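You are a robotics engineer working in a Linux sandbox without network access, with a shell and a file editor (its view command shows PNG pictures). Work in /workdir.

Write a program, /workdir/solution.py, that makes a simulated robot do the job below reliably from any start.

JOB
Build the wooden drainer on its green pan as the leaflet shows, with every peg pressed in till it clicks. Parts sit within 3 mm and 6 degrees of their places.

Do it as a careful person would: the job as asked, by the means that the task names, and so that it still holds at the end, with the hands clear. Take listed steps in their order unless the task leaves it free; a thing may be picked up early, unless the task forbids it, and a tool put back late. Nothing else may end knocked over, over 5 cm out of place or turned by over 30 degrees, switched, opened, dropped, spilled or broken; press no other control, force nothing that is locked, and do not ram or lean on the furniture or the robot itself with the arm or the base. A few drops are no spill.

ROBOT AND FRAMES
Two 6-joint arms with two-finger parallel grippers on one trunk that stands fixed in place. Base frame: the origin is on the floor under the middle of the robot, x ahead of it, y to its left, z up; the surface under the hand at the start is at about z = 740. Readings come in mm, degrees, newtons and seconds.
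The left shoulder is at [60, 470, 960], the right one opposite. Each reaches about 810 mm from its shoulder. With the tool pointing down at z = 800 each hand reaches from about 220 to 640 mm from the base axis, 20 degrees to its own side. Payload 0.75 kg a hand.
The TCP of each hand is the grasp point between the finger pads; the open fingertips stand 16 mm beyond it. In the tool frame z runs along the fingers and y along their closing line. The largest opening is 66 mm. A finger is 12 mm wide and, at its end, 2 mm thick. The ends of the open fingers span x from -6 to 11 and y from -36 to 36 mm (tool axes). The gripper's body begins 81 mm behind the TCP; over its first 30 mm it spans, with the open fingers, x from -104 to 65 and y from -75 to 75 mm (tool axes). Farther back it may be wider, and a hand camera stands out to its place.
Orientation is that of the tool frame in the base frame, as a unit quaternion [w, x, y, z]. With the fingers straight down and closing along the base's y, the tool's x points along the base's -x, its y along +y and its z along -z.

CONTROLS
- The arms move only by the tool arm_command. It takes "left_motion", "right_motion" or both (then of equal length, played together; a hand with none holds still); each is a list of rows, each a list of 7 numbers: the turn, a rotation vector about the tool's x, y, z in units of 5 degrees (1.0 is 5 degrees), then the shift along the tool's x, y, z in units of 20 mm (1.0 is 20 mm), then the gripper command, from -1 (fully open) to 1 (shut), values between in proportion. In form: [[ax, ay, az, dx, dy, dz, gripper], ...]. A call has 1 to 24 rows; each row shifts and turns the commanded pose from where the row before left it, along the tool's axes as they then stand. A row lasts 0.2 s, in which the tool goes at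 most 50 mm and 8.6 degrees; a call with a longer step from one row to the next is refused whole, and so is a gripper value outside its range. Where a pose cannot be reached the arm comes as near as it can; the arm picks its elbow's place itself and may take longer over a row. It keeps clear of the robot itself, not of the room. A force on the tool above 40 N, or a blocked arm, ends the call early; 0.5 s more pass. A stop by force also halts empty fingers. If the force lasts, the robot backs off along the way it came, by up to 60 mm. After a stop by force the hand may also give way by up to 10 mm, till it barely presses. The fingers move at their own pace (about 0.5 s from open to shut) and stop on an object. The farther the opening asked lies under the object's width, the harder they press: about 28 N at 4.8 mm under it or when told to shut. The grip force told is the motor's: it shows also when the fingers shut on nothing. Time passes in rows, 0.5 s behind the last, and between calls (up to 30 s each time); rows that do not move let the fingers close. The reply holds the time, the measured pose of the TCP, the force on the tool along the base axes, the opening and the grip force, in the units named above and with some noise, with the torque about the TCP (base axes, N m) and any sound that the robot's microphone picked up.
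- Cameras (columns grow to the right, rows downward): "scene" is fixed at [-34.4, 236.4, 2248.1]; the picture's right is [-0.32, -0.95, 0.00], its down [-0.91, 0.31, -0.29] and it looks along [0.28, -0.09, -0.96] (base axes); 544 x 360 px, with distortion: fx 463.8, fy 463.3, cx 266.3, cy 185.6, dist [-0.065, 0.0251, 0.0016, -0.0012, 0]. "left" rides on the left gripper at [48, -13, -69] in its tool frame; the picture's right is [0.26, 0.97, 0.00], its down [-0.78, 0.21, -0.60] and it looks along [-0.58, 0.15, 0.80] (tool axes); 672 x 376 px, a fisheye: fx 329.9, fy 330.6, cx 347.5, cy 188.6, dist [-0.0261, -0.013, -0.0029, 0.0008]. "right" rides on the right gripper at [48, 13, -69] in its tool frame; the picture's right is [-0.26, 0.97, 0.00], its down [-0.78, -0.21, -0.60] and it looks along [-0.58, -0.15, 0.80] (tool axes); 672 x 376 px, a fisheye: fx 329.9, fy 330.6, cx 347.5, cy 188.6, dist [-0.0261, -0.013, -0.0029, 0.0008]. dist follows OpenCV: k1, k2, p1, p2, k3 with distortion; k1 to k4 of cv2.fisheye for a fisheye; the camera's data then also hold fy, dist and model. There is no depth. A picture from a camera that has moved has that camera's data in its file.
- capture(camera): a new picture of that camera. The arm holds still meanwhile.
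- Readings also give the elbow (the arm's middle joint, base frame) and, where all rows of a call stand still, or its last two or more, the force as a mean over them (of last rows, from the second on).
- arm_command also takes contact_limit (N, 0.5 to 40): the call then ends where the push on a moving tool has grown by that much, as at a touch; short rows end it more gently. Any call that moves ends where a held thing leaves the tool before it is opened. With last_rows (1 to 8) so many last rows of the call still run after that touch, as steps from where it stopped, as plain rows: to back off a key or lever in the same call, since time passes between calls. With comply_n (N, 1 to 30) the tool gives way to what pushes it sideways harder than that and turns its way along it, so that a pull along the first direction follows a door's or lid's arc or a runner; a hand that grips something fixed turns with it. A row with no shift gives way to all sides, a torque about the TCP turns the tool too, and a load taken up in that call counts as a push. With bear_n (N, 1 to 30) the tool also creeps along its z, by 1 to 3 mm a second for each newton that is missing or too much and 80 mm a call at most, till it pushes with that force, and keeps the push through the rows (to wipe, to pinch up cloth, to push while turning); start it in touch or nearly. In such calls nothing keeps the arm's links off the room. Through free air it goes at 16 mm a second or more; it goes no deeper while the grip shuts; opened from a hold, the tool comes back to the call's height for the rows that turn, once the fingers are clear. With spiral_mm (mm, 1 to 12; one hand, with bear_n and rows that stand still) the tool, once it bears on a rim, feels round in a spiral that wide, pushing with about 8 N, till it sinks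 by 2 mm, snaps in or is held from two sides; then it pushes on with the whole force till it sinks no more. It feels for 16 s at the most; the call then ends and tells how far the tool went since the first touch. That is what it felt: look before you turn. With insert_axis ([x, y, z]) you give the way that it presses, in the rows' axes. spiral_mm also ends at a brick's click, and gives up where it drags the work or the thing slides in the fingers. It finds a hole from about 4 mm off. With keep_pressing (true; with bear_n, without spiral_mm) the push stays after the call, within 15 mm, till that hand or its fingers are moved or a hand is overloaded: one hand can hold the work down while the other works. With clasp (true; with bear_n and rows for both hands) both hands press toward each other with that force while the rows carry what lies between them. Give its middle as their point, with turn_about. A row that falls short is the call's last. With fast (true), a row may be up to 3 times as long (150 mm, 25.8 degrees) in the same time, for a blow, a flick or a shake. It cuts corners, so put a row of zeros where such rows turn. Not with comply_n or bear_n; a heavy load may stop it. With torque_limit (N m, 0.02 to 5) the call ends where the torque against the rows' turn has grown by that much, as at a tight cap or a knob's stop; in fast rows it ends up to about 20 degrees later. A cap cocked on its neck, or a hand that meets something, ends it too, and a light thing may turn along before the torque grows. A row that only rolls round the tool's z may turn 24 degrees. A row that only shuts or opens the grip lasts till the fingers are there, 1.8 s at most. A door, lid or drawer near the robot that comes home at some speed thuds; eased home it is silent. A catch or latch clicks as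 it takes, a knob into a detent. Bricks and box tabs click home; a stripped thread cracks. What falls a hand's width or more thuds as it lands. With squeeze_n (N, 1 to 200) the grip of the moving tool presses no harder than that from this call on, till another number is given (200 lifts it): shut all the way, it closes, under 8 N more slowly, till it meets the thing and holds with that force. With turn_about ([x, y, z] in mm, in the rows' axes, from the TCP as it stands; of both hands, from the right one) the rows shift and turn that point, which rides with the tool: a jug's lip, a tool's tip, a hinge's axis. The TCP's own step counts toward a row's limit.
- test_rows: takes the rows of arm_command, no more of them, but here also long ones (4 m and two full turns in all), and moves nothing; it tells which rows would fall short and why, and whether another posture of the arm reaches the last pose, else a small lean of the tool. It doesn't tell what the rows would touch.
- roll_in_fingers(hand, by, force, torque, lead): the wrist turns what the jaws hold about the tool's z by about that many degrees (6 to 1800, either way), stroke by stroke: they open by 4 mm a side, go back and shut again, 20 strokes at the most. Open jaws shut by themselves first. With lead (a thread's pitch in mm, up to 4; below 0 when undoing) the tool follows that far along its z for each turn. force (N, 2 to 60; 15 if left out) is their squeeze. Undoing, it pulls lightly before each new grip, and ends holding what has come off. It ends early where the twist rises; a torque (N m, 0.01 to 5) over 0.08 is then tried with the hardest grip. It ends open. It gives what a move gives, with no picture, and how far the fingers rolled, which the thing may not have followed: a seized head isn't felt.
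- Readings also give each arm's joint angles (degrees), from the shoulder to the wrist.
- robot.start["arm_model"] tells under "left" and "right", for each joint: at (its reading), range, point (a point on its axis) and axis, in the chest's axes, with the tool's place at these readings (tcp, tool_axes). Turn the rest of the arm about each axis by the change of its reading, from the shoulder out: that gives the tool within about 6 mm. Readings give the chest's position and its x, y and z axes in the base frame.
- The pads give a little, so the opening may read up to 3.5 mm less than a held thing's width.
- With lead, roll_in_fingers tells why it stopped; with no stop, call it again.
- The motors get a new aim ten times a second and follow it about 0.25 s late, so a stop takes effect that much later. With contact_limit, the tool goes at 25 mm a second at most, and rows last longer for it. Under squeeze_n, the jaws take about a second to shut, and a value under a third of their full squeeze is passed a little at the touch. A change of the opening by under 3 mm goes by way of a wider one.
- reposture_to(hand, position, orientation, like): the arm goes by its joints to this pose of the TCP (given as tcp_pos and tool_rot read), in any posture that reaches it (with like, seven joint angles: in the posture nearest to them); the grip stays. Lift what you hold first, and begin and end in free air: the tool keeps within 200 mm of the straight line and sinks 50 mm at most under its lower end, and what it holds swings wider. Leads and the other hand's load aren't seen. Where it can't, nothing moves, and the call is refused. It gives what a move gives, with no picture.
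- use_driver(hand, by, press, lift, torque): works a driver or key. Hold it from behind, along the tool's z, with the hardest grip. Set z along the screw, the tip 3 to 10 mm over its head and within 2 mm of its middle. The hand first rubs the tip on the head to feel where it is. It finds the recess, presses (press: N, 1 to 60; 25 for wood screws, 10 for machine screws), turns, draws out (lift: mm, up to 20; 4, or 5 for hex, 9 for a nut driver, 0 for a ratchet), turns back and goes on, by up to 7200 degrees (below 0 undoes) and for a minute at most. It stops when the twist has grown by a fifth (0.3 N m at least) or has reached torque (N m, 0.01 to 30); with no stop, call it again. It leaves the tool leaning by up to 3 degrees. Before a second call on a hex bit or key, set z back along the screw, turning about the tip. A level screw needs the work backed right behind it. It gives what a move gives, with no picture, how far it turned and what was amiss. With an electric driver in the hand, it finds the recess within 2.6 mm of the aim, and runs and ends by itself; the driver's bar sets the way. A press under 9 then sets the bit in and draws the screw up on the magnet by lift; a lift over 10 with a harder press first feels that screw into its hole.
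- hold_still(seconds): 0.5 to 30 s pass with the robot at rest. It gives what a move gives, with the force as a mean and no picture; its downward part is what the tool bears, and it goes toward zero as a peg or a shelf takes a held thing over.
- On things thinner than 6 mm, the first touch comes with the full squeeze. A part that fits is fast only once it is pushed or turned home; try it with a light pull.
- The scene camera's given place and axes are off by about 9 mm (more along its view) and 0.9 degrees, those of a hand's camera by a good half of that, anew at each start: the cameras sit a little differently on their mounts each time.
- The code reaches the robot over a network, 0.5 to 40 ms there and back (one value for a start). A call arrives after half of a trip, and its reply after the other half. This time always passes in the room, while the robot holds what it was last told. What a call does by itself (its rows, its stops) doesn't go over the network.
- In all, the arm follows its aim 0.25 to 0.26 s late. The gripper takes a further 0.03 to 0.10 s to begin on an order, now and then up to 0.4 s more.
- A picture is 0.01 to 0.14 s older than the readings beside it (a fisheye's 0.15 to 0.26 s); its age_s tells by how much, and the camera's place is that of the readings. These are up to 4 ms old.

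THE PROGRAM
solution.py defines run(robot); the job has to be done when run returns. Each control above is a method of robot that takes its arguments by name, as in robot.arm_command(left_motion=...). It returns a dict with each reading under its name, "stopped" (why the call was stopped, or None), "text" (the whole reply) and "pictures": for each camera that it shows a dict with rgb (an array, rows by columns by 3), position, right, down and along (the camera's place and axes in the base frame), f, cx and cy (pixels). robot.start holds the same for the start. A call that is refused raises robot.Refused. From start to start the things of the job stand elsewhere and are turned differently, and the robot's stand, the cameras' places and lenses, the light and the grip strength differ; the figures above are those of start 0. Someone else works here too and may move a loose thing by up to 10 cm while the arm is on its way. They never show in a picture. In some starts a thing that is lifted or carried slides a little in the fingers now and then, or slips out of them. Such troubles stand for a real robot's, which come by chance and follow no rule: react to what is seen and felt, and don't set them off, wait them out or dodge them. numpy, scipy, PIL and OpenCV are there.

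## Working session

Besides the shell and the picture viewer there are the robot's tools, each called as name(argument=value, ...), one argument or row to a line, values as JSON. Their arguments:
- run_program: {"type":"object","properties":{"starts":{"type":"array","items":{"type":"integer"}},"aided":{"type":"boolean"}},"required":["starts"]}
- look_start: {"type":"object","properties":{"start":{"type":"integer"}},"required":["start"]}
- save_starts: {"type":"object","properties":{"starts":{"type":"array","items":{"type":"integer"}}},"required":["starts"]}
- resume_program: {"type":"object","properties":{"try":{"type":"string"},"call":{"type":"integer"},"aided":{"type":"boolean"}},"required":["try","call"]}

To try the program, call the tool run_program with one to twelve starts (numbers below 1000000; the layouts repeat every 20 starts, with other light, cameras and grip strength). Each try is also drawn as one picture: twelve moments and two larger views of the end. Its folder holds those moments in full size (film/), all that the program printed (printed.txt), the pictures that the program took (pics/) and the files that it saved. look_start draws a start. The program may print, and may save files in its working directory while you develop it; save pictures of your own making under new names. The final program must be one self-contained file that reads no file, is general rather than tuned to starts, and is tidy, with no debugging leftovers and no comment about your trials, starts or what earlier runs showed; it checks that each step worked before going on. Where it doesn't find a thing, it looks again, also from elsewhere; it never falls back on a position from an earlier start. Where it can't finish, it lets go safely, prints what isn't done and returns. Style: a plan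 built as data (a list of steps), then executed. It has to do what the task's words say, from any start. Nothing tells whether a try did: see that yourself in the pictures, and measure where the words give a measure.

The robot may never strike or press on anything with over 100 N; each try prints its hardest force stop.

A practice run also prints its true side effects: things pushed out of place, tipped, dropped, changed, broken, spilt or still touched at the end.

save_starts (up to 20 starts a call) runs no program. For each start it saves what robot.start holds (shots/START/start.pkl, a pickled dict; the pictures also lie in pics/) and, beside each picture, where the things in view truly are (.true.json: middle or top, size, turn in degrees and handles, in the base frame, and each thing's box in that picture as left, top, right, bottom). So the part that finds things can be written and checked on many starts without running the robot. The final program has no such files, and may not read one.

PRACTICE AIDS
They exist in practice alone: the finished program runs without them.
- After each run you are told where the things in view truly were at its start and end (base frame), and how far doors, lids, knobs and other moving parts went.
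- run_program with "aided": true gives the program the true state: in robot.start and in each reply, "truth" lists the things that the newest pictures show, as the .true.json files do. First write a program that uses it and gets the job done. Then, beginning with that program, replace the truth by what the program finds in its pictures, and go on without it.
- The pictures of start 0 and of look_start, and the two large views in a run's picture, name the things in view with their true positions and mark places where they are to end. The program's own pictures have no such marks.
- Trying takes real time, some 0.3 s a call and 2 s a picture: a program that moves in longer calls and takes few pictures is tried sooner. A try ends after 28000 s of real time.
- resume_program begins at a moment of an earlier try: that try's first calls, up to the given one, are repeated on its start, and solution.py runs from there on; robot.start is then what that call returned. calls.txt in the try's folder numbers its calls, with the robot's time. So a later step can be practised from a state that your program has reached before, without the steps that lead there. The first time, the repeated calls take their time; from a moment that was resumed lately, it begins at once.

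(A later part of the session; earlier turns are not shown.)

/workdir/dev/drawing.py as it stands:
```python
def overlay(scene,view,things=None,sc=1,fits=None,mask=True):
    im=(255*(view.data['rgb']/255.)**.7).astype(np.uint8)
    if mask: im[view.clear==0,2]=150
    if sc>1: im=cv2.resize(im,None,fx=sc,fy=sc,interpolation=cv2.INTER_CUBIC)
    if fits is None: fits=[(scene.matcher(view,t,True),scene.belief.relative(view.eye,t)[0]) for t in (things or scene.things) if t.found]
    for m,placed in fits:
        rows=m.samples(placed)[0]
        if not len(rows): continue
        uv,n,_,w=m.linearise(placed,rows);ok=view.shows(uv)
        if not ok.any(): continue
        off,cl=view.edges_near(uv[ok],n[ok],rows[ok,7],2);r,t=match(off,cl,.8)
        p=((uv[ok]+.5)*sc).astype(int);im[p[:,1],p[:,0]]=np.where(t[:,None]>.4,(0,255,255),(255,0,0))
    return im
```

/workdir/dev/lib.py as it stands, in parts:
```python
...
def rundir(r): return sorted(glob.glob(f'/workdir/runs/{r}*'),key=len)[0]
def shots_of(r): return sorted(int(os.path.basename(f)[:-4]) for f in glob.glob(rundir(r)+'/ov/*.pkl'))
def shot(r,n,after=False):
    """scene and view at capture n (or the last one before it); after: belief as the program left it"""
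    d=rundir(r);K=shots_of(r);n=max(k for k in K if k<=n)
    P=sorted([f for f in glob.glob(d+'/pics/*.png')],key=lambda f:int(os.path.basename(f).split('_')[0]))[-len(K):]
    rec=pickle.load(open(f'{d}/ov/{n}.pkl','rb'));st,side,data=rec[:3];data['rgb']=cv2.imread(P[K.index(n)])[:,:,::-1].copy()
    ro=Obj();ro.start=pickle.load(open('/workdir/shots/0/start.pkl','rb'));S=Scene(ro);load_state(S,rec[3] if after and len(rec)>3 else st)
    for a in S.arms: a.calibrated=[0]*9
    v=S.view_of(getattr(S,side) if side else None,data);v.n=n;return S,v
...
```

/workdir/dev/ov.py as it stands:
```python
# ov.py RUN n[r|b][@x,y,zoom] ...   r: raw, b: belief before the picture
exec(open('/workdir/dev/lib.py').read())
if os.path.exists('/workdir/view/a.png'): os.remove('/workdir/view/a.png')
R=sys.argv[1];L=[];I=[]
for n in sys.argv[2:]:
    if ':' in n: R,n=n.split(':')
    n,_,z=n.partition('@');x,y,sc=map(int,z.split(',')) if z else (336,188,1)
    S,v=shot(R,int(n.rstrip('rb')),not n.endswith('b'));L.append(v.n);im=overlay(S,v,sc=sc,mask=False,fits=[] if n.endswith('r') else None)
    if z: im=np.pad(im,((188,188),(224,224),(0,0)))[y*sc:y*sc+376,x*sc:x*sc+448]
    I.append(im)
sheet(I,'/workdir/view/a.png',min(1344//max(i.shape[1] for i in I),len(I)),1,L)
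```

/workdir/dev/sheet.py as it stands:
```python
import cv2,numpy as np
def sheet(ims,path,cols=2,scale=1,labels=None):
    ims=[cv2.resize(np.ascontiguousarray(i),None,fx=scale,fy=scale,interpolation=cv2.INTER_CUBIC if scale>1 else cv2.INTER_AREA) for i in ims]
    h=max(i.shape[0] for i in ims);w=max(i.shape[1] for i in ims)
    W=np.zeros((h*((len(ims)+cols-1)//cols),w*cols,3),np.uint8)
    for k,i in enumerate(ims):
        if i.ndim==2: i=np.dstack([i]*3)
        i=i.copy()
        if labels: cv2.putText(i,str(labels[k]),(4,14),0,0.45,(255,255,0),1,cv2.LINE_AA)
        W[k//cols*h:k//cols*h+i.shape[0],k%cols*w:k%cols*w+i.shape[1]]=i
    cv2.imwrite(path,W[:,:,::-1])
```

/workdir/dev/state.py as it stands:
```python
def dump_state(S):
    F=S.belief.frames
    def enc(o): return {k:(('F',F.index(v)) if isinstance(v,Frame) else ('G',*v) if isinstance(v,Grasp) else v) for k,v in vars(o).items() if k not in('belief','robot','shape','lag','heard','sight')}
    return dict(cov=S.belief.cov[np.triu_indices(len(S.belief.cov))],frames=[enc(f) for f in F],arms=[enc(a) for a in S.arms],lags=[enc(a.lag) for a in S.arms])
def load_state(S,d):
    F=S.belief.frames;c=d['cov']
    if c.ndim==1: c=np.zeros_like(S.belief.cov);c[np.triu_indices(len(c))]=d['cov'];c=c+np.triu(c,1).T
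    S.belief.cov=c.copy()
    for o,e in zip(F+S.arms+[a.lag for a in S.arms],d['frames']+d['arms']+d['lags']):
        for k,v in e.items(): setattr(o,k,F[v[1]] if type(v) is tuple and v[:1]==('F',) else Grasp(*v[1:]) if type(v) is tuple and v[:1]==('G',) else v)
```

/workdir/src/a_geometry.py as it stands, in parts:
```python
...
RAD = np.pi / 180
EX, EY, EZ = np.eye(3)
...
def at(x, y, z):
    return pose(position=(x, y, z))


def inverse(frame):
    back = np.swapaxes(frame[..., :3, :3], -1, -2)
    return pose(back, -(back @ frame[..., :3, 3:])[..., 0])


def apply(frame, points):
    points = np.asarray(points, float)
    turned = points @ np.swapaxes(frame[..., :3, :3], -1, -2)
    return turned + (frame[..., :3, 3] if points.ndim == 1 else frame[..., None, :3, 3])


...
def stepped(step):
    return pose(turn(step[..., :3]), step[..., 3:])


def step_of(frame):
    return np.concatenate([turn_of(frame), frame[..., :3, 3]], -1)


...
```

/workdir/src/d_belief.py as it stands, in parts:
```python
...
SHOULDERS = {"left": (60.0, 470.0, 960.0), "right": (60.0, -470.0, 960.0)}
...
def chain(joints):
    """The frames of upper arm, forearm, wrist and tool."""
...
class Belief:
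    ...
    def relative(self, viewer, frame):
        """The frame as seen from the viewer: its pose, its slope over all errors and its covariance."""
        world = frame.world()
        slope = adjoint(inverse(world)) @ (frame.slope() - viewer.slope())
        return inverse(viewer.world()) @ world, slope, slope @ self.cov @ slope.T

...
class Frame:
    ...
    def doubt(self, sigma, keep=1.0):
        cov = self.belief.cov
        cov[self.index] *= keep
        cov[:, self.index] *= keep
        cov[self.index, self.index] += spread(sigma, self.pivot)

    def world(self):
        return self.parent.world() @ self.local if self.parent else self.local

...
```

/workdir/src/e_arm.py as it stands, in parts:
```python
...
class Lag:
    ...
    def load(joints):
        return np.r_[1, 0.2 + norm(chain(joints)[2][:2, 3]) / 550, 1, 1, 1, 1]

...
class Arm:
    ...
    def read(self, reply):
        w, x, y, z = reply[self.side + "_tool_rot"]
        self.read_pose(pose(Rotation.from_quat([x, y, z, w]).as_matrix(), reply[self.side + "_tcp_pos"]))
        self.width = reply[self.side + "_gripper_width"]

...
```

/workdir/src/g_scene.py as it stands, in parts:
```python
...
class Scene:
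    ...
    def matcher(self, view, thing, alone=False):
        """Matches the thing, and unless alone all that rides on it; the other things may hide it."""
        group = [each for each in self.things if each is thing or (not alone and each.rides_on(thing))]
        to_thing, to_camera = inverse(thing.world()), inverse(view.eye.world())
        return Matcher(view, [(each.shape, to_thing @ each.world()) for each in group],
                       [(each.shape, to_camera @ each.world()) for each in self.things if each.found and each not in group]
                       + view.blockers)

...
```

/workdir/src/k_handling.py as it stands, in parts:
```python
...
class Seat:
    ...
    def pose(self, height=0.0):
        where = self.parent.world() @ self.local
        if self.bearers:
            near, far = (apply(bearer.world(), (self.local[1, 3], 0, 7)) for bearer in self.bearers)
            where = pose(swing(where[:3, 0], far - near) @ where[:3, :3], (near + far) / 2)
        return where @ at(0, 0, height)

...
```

View /workdir/view/a.png

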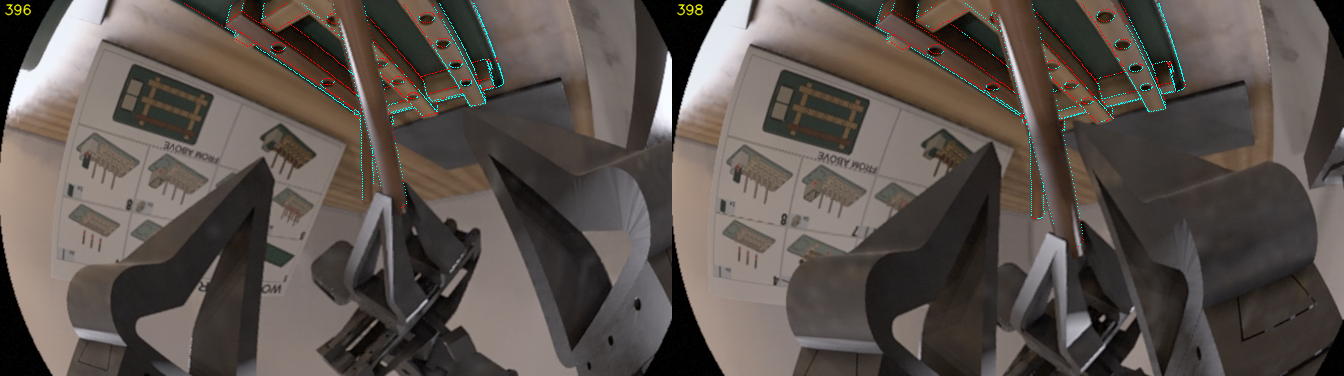

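```bash
cd /workdir; rm -f .gitignore; mkdir -p bak; cp -r src bak/src1; cat > dev/kin1.py <<'E'
exec(open('/workdir/dev/lib.py').read());cv2.setNumThreads(1)
def job(r):
    out=[];last={}
    for n in shots_of(r):
        st,side,_=pickle.load(open(f'{rundir(r)}/ov/{n}.pkl','rb'))[:3]
        if not side: continue
        S,v=shot(r,n,True);a=getattr(S,side)
        if abs(last.get(side,0)-a.joints).max()<4: continue
        last[side]=a.joints;a.tool.doubt((.7,.7,.7,2,2,2))
        for k,t in enumerate((S.pan,S.stand)):
            if not t.found: continue
            p,_,c=S.belief.relative(v.eye,t);m=S.matcher(v,t);f=m.fit(p,c)
            if f and f.score>.55 and f.seen>100:
                f=m.fit(f.placed,c);out.append((side,n,k,a.joints,f.placed,np.linalg.inv(np.linalg.inv(f.info+1e-6*np.eye(6))+f.floor),f.score,a.mount,t.world()))
    return out
from multiprocessing import Pool
R=sys.argv[1:];pickle.dump(dict(zip(R,Pool(2).map(job,R))),open('data/kin1.pkl','wb'))
E
cat > dev/kin2.py <<'E'
exec(open('/workdir/dev/lib.py').read())
from scipy.optimize import least_squares
D=pickle.load(open('data/kin1.pkl','rb'))
def torques(Q):
    up,fo,wr,to=chain(Q);ax=[EZ+0*up[:,:3,1],up[:,:3,1],up[:,:3,1],fo[:,:3,0],fo[:,:3,1],wr[:,:3,0]];org=[l[:,:3,3] for l in(up,up,fo,fo,wr,wr)]
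    M=[(1,.8,apply(up,(20,0,200))),(2,.75,apply(fo,(200,0,0))),(5,.8,apply(to,(-3,0,-125)))]
    return np.stack([sum((np.cross(p-org[j],-EZ*m*9.81e-3)*ax[j]).sum(1) for k,m,p in M if k>=j) for j in range(6)],1)
def fit(d,model):
    Q=np.array([x[3] for x in d]);K=np.array([x[2] for x in d]);P=np.array([x[4] for x in d]);L=np.array([np.linalg.cholesky((x[5]+x[5].T)/2).T for x in d]);G=torques(Q)
    W=[next((x[8] for x in d if x[2]==k),pose()) for k in(0,1)]
    F={'0':[],'grav':[G/np.array([1,3,2,.5,.5,.03])],'sign':[np.tanh(G/np.array([1,.3,.2,.05,.05,.005]))],'scale':[(Q-Q.mean(0))/57],'sin':[np.sin(Q*RAD),np.cos(Q*RAD)]}
    F=sum((F[m] for m in model.split('+')),[])
    def res(x,raw=False):
        dq=x[:6]+sum(f*x[24+6*i:30+6*i] for i,f in enumerate(F));T=chain(Q+dq)[-1];cam=at(*SHOULDERS[d[0][0]])@T@d[0][7]@stepped(x[6:12])
        Wk=np.array([W[k]@stepped(x[12+6*k:18+6*k]) for k in(0,1)])[K];e=step_of(inverse(inverse(cam)@Wk)@P)
        r=(L@e[:,:,None])[:,:,0]
        return r if raw else np.r_[r.ravel(),x[:6]/3,x[6:12]/(.5,.5,.5,5,5,9),x[12:24]/15,x[24:]/1.5]
    s=least_squares(res,np.zeros(24+6*len(F)),loss='soft_l1');return np.sqrt((res(s.x,1)**2).mean()),s.x[24:]
for r,dd in D.items():
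    for side in SHOULDERS:
        d=[x for x in dd if x[0]==side];print(r,side,len(d),end=': ')
        for m in sys.argv[1:]: e,x=fit(d,m.rstrip('!'));print(m,f'{e:.2f}',x if '!' in m else '',end=' ')
        print()
E
export OMP_NUM_THREADS=1 OPENBLAS_NUM_THREADS=1; python dev/kin1.py 015_start10 015_start0 015_start6; python dev/kin2.py 0 grav! sign scale! sin
```

```text
015_start10 left 54: 0 1.22  grav! 1.18 [ 0.    0.09 -0.01  0.1   0.02  0.12] sign 1.20  scale! 1.18 [-0.01  0.14  0.04 -0.01  0.1  -0.03] sin 1.14  
015_start10 right 122: 0 1.02  grav! 0.98 [-0.    0.03 -0.05  0.19  0.03 -0.06] sign 1.01  scale! 0.98 [ 0.05  0.05 -0.01 -0.16 -0.08 -0.01] sin 0.97  
015_start0 left 73: 0 1.95  grav! 1.94 [ 0.    0.02 -0.08  0.14  0.15 -0.04] sign 1.93  scale! 1.89 [-0.13 -0.14 -0.11 -0.07 -0.04 -0.1 ] sin 1.80  
015_start0 right 66: 0 1.21  grav! 1.20 [-0.    0.01 -0.02 -0.02 -0.05 -0.11] sign 1.19  scale! 1.16 [-0.22 -0.1  -0.01 -0.   -0.01 -0.01] sin 1.14  
015_start6 left 45: 0 1.37  grav! 1.36 [-0.    0.1  -0.01  0.02  0.05 -0.06] sign 1.36  scale! 1.30 [ 0.13  0.17 -0.06 -0.04 -0.04 -0.12] sin 1.31  
015_start6 right 47: 0 1.19  grav! 1.16 [-0.    0.1  -0.05  0.09  0.07 -0.13] sign 1.19  scale! 1.13 [ 0.13  0.27  0.12 -0.08 -0.02  0.06] sin 1.12  
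```

```bash
cd /workdir; cat > /tmp/t.py <<'E'
exec(open('/workdir/dev/lib.py').read())
r='015_start6'
for n in [k for k in shots_of(r) if 376<=k<=400]:
    S,v=shot(r,n);a=[a for a in S.arms if a.eye is v.eye][0];t=S.things[19];o=[]
    pp,_,cp=S.belief.relative(v.eye,t)
    for g in(S.pan,S.stand):
        p,_,c=S.belief.relative(v.eye,g);f=S.matcher(v,g).fit(p,c*4)
        if f and f.score>.5: o+=[g.name,round(f.score,2),apply(f.placed@inverse(p),pp[:3,3])-pp[:3,3]]
    f=S.matcher(v,t,True).fit(pp,cp*1.5+np.eye(6)*.06)
    print(n,a.side[0],a.load is t,*o,'| peg',f and round(f.score,2),f and f.placed[:3,3]-pp[:3,3],np.sqrt(np.diag(pp[:3,:3]@cp[3:,3:]@pp[:3,:3].T)))
E
python /tmp/t.py; python dev/ov.py 015_start6 396b@380,130,3 400b@380,150,2 394@330,100,2
```

```text
378 r True pan 0.69 [-4.03  1.95  2.16] peg stand 0.82 [0.21 0.07 0.09] | peg 0.78 [-2.1   0.99  2.67] [1.24 2.61 2.33]
380 r True pan 0.79 [ 0.44 -0.62  2.06] | peg 0.72 [-0.66  0.33 -0.68] [1.25 2.65 2.67]
382 l False pan 0.78 [-3.51  0.29 -1.73] peg stand 0.69 [-0.3   0.75 -2.15] | peg 0.68 [-1.36  0.19  1.53] [2.05 2.26 1.97]
384 l False pan 0.79 [-2.32  0.17 -0.67] peg stand 0.75 [0.23 0.65 0.53] | peg 0.62 [-0.12 -0.23  2.18] [0.69 0.84 1.61]
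386 l False pan 0.78 [-1.96 -0.02 -0.08] peg stand 0.77 [-0.23  0.57  0.3 ] | peg 0.72 [-0.25  0.6   0.97] [0.61 0.64 1.27]
390 r False pan 0.76 [1.02 1.12 2.73] peg stand 0.82 [ 0.93 -1.46  0.98] | peg 0.74 [-0.92  2.21  0.46] [2.04 2.69 2.56]
391 l True pan 0.77 [-1.35  0.01 -0.14] | peg 0.73 [ 0.59 -0.82  0.07] [0.62 1.45 1.39]
394 l True pan 0.76 [-0.96  1.51 -1.93] peg stand 0.75 [ 2.16  0.12 -2.39] | peg 0.73 [-0.02  0.06 -0.21] [1.36 2.74 2.62]
396 r False pan 0.78 [-0.31  2.25  1.15] | peg 0.66 [-0.42 -2.67  5.68] [1.89 2.13 1.77]
398 r False pan 0.78 [-0.86  1.68  1.33] | peg 0.6 [-0.72 -2.19  5.56] [0.67 1.14 1.6 ]
400 r False pan 0.78 [-0.44  1.43  0.51] | peg 0.64 [-0.47 -0.31  0.13] [0.63 1.04 1.4 ]
```

View /workdir/view/a.png

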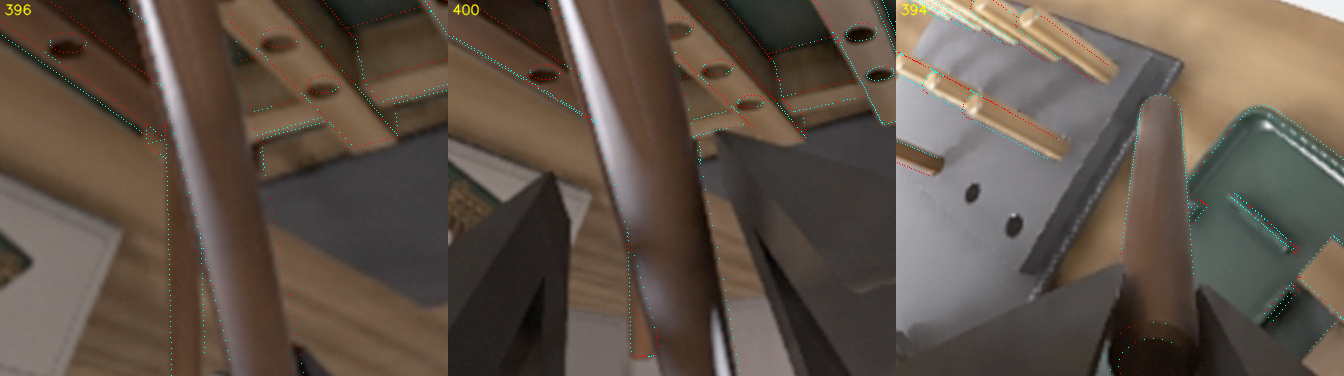

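```bash
cd /workdir && wc -l src/*.py dev/*.py && ls runs
```

```text
   135 src/a_geometry.py
   220 src/b_shapes.py
   124 src/c_view.py
   138 src/d_belief.py
   163 src/e_arm.py
   177 src/f_fit.py
   201 src/g_scene.py
    91 src/h_grasps.py
   195 src/i_planner.py
    88 src/j_looking.py
   205 src/k_handling.py
    19 dev/brief.py
     8 dev/build.py
   116 dev/cal.py
    29 dev/cal1.py
    20 dev/cal2.py
     7 dev/cal3.py
     7 dev/cal4.py
    19 dev/cal5.py
    11 dev/cam.py
    69 dev/debug.py
    28 dev/det0.py
    32 dev/det1.py
    31 dev/det2.py
    54 dev/dims.py
    13 dev/drawing.py
    19 dev/ed.py
    55 dev/ex_base.py
    58 dev/fake.py
    42 dev/fing0.py
    23 dev/kin0.py
    17 dev/kin1.py
    23 dev/kin2.py
    38 dev/lib.py
    11 dev/ov.py
    28 dev/plan0.py
    37 dev/rect.py
    11 dev/sheet.py
    11 dev/smoke.py
    10 dev/state.py
    17 dev/stiff.py
    13 dev/summ.py
    14 dev/top.py
    46 dev/truecam.py
    11 dev/x_s.py
    26 dev/x_survey.py
  2710 total
013_start10
015_start0
015_start10
015_start6
```

```bash
cd /workdir && cat src/k_handling.py
```

```text
# ---------------------------------------------------------------- handling

# How far a thing may move in the fingers (tool axes), a hand under load, and a thing on its support.
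GRIPPED = np.array([1.0, 3.0, 1.0, 1.5, 0.6, 2.0])
SETTLED = np.array([0.15, 0.5, 0.15, 0.2, 0.1, 0.3])
SLID = np.array([2.0, 12.0, 2.0, 5.0, 0.6, 7.0])
FLEXED = np.array([0.15, 0.15, 0.15, 0.4, 0.4, 0.4])
NUDGED = np.array([0.05, 0.05, 0.4, 1.0, 1.0, 0.1])
SHOVED = np.array([2.0, 2.0, 3.0, 5.0, 5.0, 3.0])
HOVER = 24.0
LIGHT_PUSH, FIRM_PUSHES = 3.0, (9.0, 14.0, 18.0)
STAGES = {BEARER: (0,), PLATE_RAIL: (12, 2), GLASS_RAIL: (12, 2), SHORT_PEG: (8,), TALL_PEG: (8,), POT: (0,), DIVIDER: (77, 62, 30, 5)}


class Seat:
    """The place of a part, given by the parts that carry it."""

    def __init__(self, parent, local, bearers=()):
        self.parent, self.local, self.bearers = parent, local, list(bearers)
        self.supports = self.bearers or [parent]

    def pose(self, height=0.0):
        where = self.parent.world() @ self.local
        if self.bearers:
            near, far = (apply(bearer.world(), (self.local[1, 3], 0, 7)) for bearer in self.bearers)
            where = pose(swing(where[:3, 0], far - near) @ where[:3, :3], (near + far) / 2)
        return where @ at(0, 0, height)

    def miss(self, thing):
        """The step from the seat to the thing, taken at its underside."""
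        foot = at(0, 0, -thing.shape.half[2])
        return step_of(inverse(self.pose() @ foot) @ thing.world() @ foot)

    def gaps(self, thing):
        """How far the worse end of the thing is beside the seat, and how far above it."""
        miss, lever = self.miss(thing), RAD * 0.75 * thing.shape.half[0]
        return norm(miss[3:5]) + abs(miss[2]) * lever * (not thing.shape.round), miss[5] + abs(miss[1]) * lever


class Worker(Scout):
    """Picks things up, passes them from hand to hand and fits them, all by sight."""

    def sees(self, view, thing):
        """Follows the thing in the view, if need be farther than it should have moved."""
        seen = self.scene.track(view, thing, True)
        if seen is False:
            seen = self.scene.track(view, thing, True, SLID if self.scene.holder(thing) else SHOVED)
        return seen

    def watch(self, arms, things):
        """Follows the things, after what they stand on, in a picture of each hand; tells if the last one is seen."""
        seen = []
        for thing in filter(self.scene.holder, things):
            thing.doubt(SETTLED)
        for arm in arms:
            view = self.scene.capture(arm)
            for ground in (self.scene.pan, self.scene.stand):
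                if any(thing.rides_on(ground) for thing in things):
                    self.scene.track(view, ground)
            seen.append([self.sees(view, thing) for thing in things][-1])
        return any(seen)

    def seize(self, arm, thing, grasp, way, widest):
        """Closes in on the thing against that way, and shuts the fingers on it."""
        def target(gap):
            return shifted(thing.world() @ inverse(grasp.hold), gap * way)

        self.go(arm, arm.solve(target(STAND_OFF)), OPEN)
        for gap in (26, 0):
            if not self.watch([arm], [thing]) and gap:
                raise Trouble(f"the {thing.name} is not where it was")
            arm.opening = widest
            arm.follow(arm.line_to(target(gap)), 0.5)
        self.watch([arm], [thing])
        if norm((target(0) - arm.tool.world())[:3, 3]) > 1.8:
            arm.follow(arm.line_to(target(0)), 0.5)
        hold = inverse(arm.tool.world()) @ thing.world()
        arm.grip(SHUT)
        if not -4.5 < arm.width - grasp.width < 2:
            raise Trouble(f"the {thing.name} is not gripped")
        offset = step_of(at(*-PINCH) @ hold @ inverse(grasp.hold) @ at(*PINCH)) * (0, 1, 0, 1, 0, 1)
        hold = at(*PINCH) @ stepped(offset) @ at(*-PINCH) @ grasp.hold
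        thing.put(arm.tool, hold, GRIPPED, inverse(hold) @ at(*PINCH))
        arm.load, arm.grasp = thing, grasp

    def pick(self, thing, option):
        arm, grasp = option.arm, option.grasp
        thing.relabel(option.turned)
        boxes = self.planner.obstacles([thing])
        openings = np.minimum(OPEN, grasp.width + np.array([24, 18, 13, 9, 6]))
        widest = next((opening for opening in openings if self.planner.room_at(arm, option.joints, opening, boxes) > 2), openings[-1])
        self.seize(arm, thing, grasp, EZ, widest)
        arm.follow(arm.line_to(shifted(arm.tool.world(), 35 * EZ)), 0.3)
        self.watch([arm], [thing])

    def hand_over(self, giver, meeting):
        thing, taker = giver.load, self.scene.other(giver)
        self.go(giver, meeting.giver_joints)
        thing.doubt(GRIPPED)
        self.watch([giver], [thing])
        giver.tool.doubt(3 * FLEXED)
        thing.relabel(meeting.turned)
        way = -(thing.world() @ inverse(meeting.grasp.hold))[:3, 2]
        self.seize(taker, thing, meeting.grasp, way, min(OPEN, meeting.grasp.width + 14))
        giver.load = None
        giver.grip(min(OPEN, giver.grasp.width + 12))
        giver.follow(giver.line_to(giver.tool.world() @ at(0, 0, -STAND_OFF)), 0.4)
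        self.watch([giver, taker], [thing])

    def spot_for(self, arm, seat):
        """Brings the other hand's camera to where it sees the load meet its seat; gives the hands that watch."""
        thing, other = arm.load, self.scene.other(arm)
        half, entry = thing.shape.half, ENTRY[thing.shape]
        points = apply(seat.pose(entry), lattice(-half - (8, 8, 0), (half[0] + 8, half[1] + 8, 14 - half[2]), max(14, half[0] / 4)))
        postures = arm.solve(np.array([seat.pose(height) for height in (0, entry + HOVER + 20)]) @ inverse(thing.local))
        busy = [each for joints in postures for each in hand_and_arm(arm, joints)]
        joints = self.planner.vantage(other, points, 150 + half[0] / 2, 50, busy=busy)[1]
        if joints is None:
            return [arm]
        self.go(other, joints, OPEN)
        return [other, arm]

    @staticmethod
    def lower(arm, seat, height, push=None):
        arm.follow(arm.line_to(seat.pose(height) @ inverse(arm.load.local)), 0.25, None if push is None else -push * EZ)

    def aim(self, eyes, seat, height):
        """Brings the load to that height right over its seat."""
        arm = eyes[-1]
        for extra in (10, 4, 1.5, 1, 0.5, 0, 0, 0, None):
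            self.watch(eyes, seat.supports + [arm.load])
            beside, above = seat.gaps(arm.load)
            if extra is None or (above < height + 5 and beside < (0.5 if seat.bearers or arm.load.shape is DIVIDER else 0.8)):
                return
            self.lower(arm, seat, height + extra)

    def feel(self, eyes, seat):
        """Sees where the load and its supports have got to in touch; gives its height over the seat."""
        arm = eyes[-1]
        self.scene.pan.doubt(NUDGED)
        for thing in seat.supports:
            thing.doubt(NUDGED / 2)
        arm.tool.doubt(FLEXED)
        arm.load.doubt(2 * SETTLED)
        self.watch(eyes, seat.supports + [arm.load])
        return seat.gaps(arm.load)[1]

    @staticmethod
    def wiggle(arm, seat, height, radius):
        angles = np.linspace(0, 720, 49)
        ring = rz(angles)[:, :, 0] * radius * np.sin(angles * RAD / 4)[:, None]
        arm.follow(arm.solve(shifted(seat.pose(height) @ inverse(arm.load.local), ring)), radius / 70, -LIGHT_PUSH * EZ)

    def sink(self, eyes, seat, height):
        """Lowers the load to that height, with small circles where it stands on an edge."""
        self.lower(eyes[-1], seat, height, LIGHT_PUSH)
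        for radius in (2, 4, None):
            reached = self.feel(eyes, seat)
            if reached < height + 3 or radius is None:
                return reached < height + 3
            self.wiggle(eyes[-1], seat, max(height, reached - 4), radius)

    def release(self, arm, parent):
        thing = arm.load
        arm.load = None
        thing.put(parent, inverse(parent.world()) @ thing.world(), np.ones(6))
        arm.rest(min(OPEN, arm.grasp.width + 10))
        arm.follow(arm.line_to(shifted(arm.tool.world(), 30 * EZ)), 0.3)
        arm.grip(OPEN)

    def place(self, arm, seat, option):
        thing, entry = arm.load, ENTRY[arm.load.shape]
        thing.relabel(inverse(option.turned))
        self.go(arm, arm.solve(seat.pose(entry + HOVER) @ inverse(thing.local)))
        thing.doubt(GRIPPED / 2)
        eyes, arm.heard = self.spot_for(arm, seat), ""
        for _ in range(4):
            self.aim(eyes, seat, entry + 2.5)
            if all(self.sink(eyes, seat, max(height, arm.grasp.drop)) for height in STAGES[thing.shape]):
                break
            self.lower(arm, seat, entry + 12)
        else:
            raise Trouble(f"the {thing.name} does not go in")
        for push in FIRM_PUSHES if thing.shape.round else ():
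            if "snap" not in arm.heard:
                self.lower(arm, seat, 0, push)
                self.feel(eyes, seat)
        self.release(arm, seat.parent)
        self.watch(eyes, seat.supports + [thing])
        seat.miss(thing)
        self.park(self.scene.other(arm))

    def advance(self, thing, seat):
        """Takes the next action that brings the thing toward its seat; true once it is let go there."""
        way, holder = self.planner.best_way(thing, seat.pose(), ENTRY[thing.shape] + HOVER), self.scene.holder(thing)
        if not way:
            raise Trouble(f"no way is found to take the {thing.name} to its place")
        if not holder:
            self.pick(thing, way.start)
        elif way.meetings:
            self.hand_over(holder, way.meetings[0])
        else:
            self.place(holder, seat, way.place)
            return True
        return False
```

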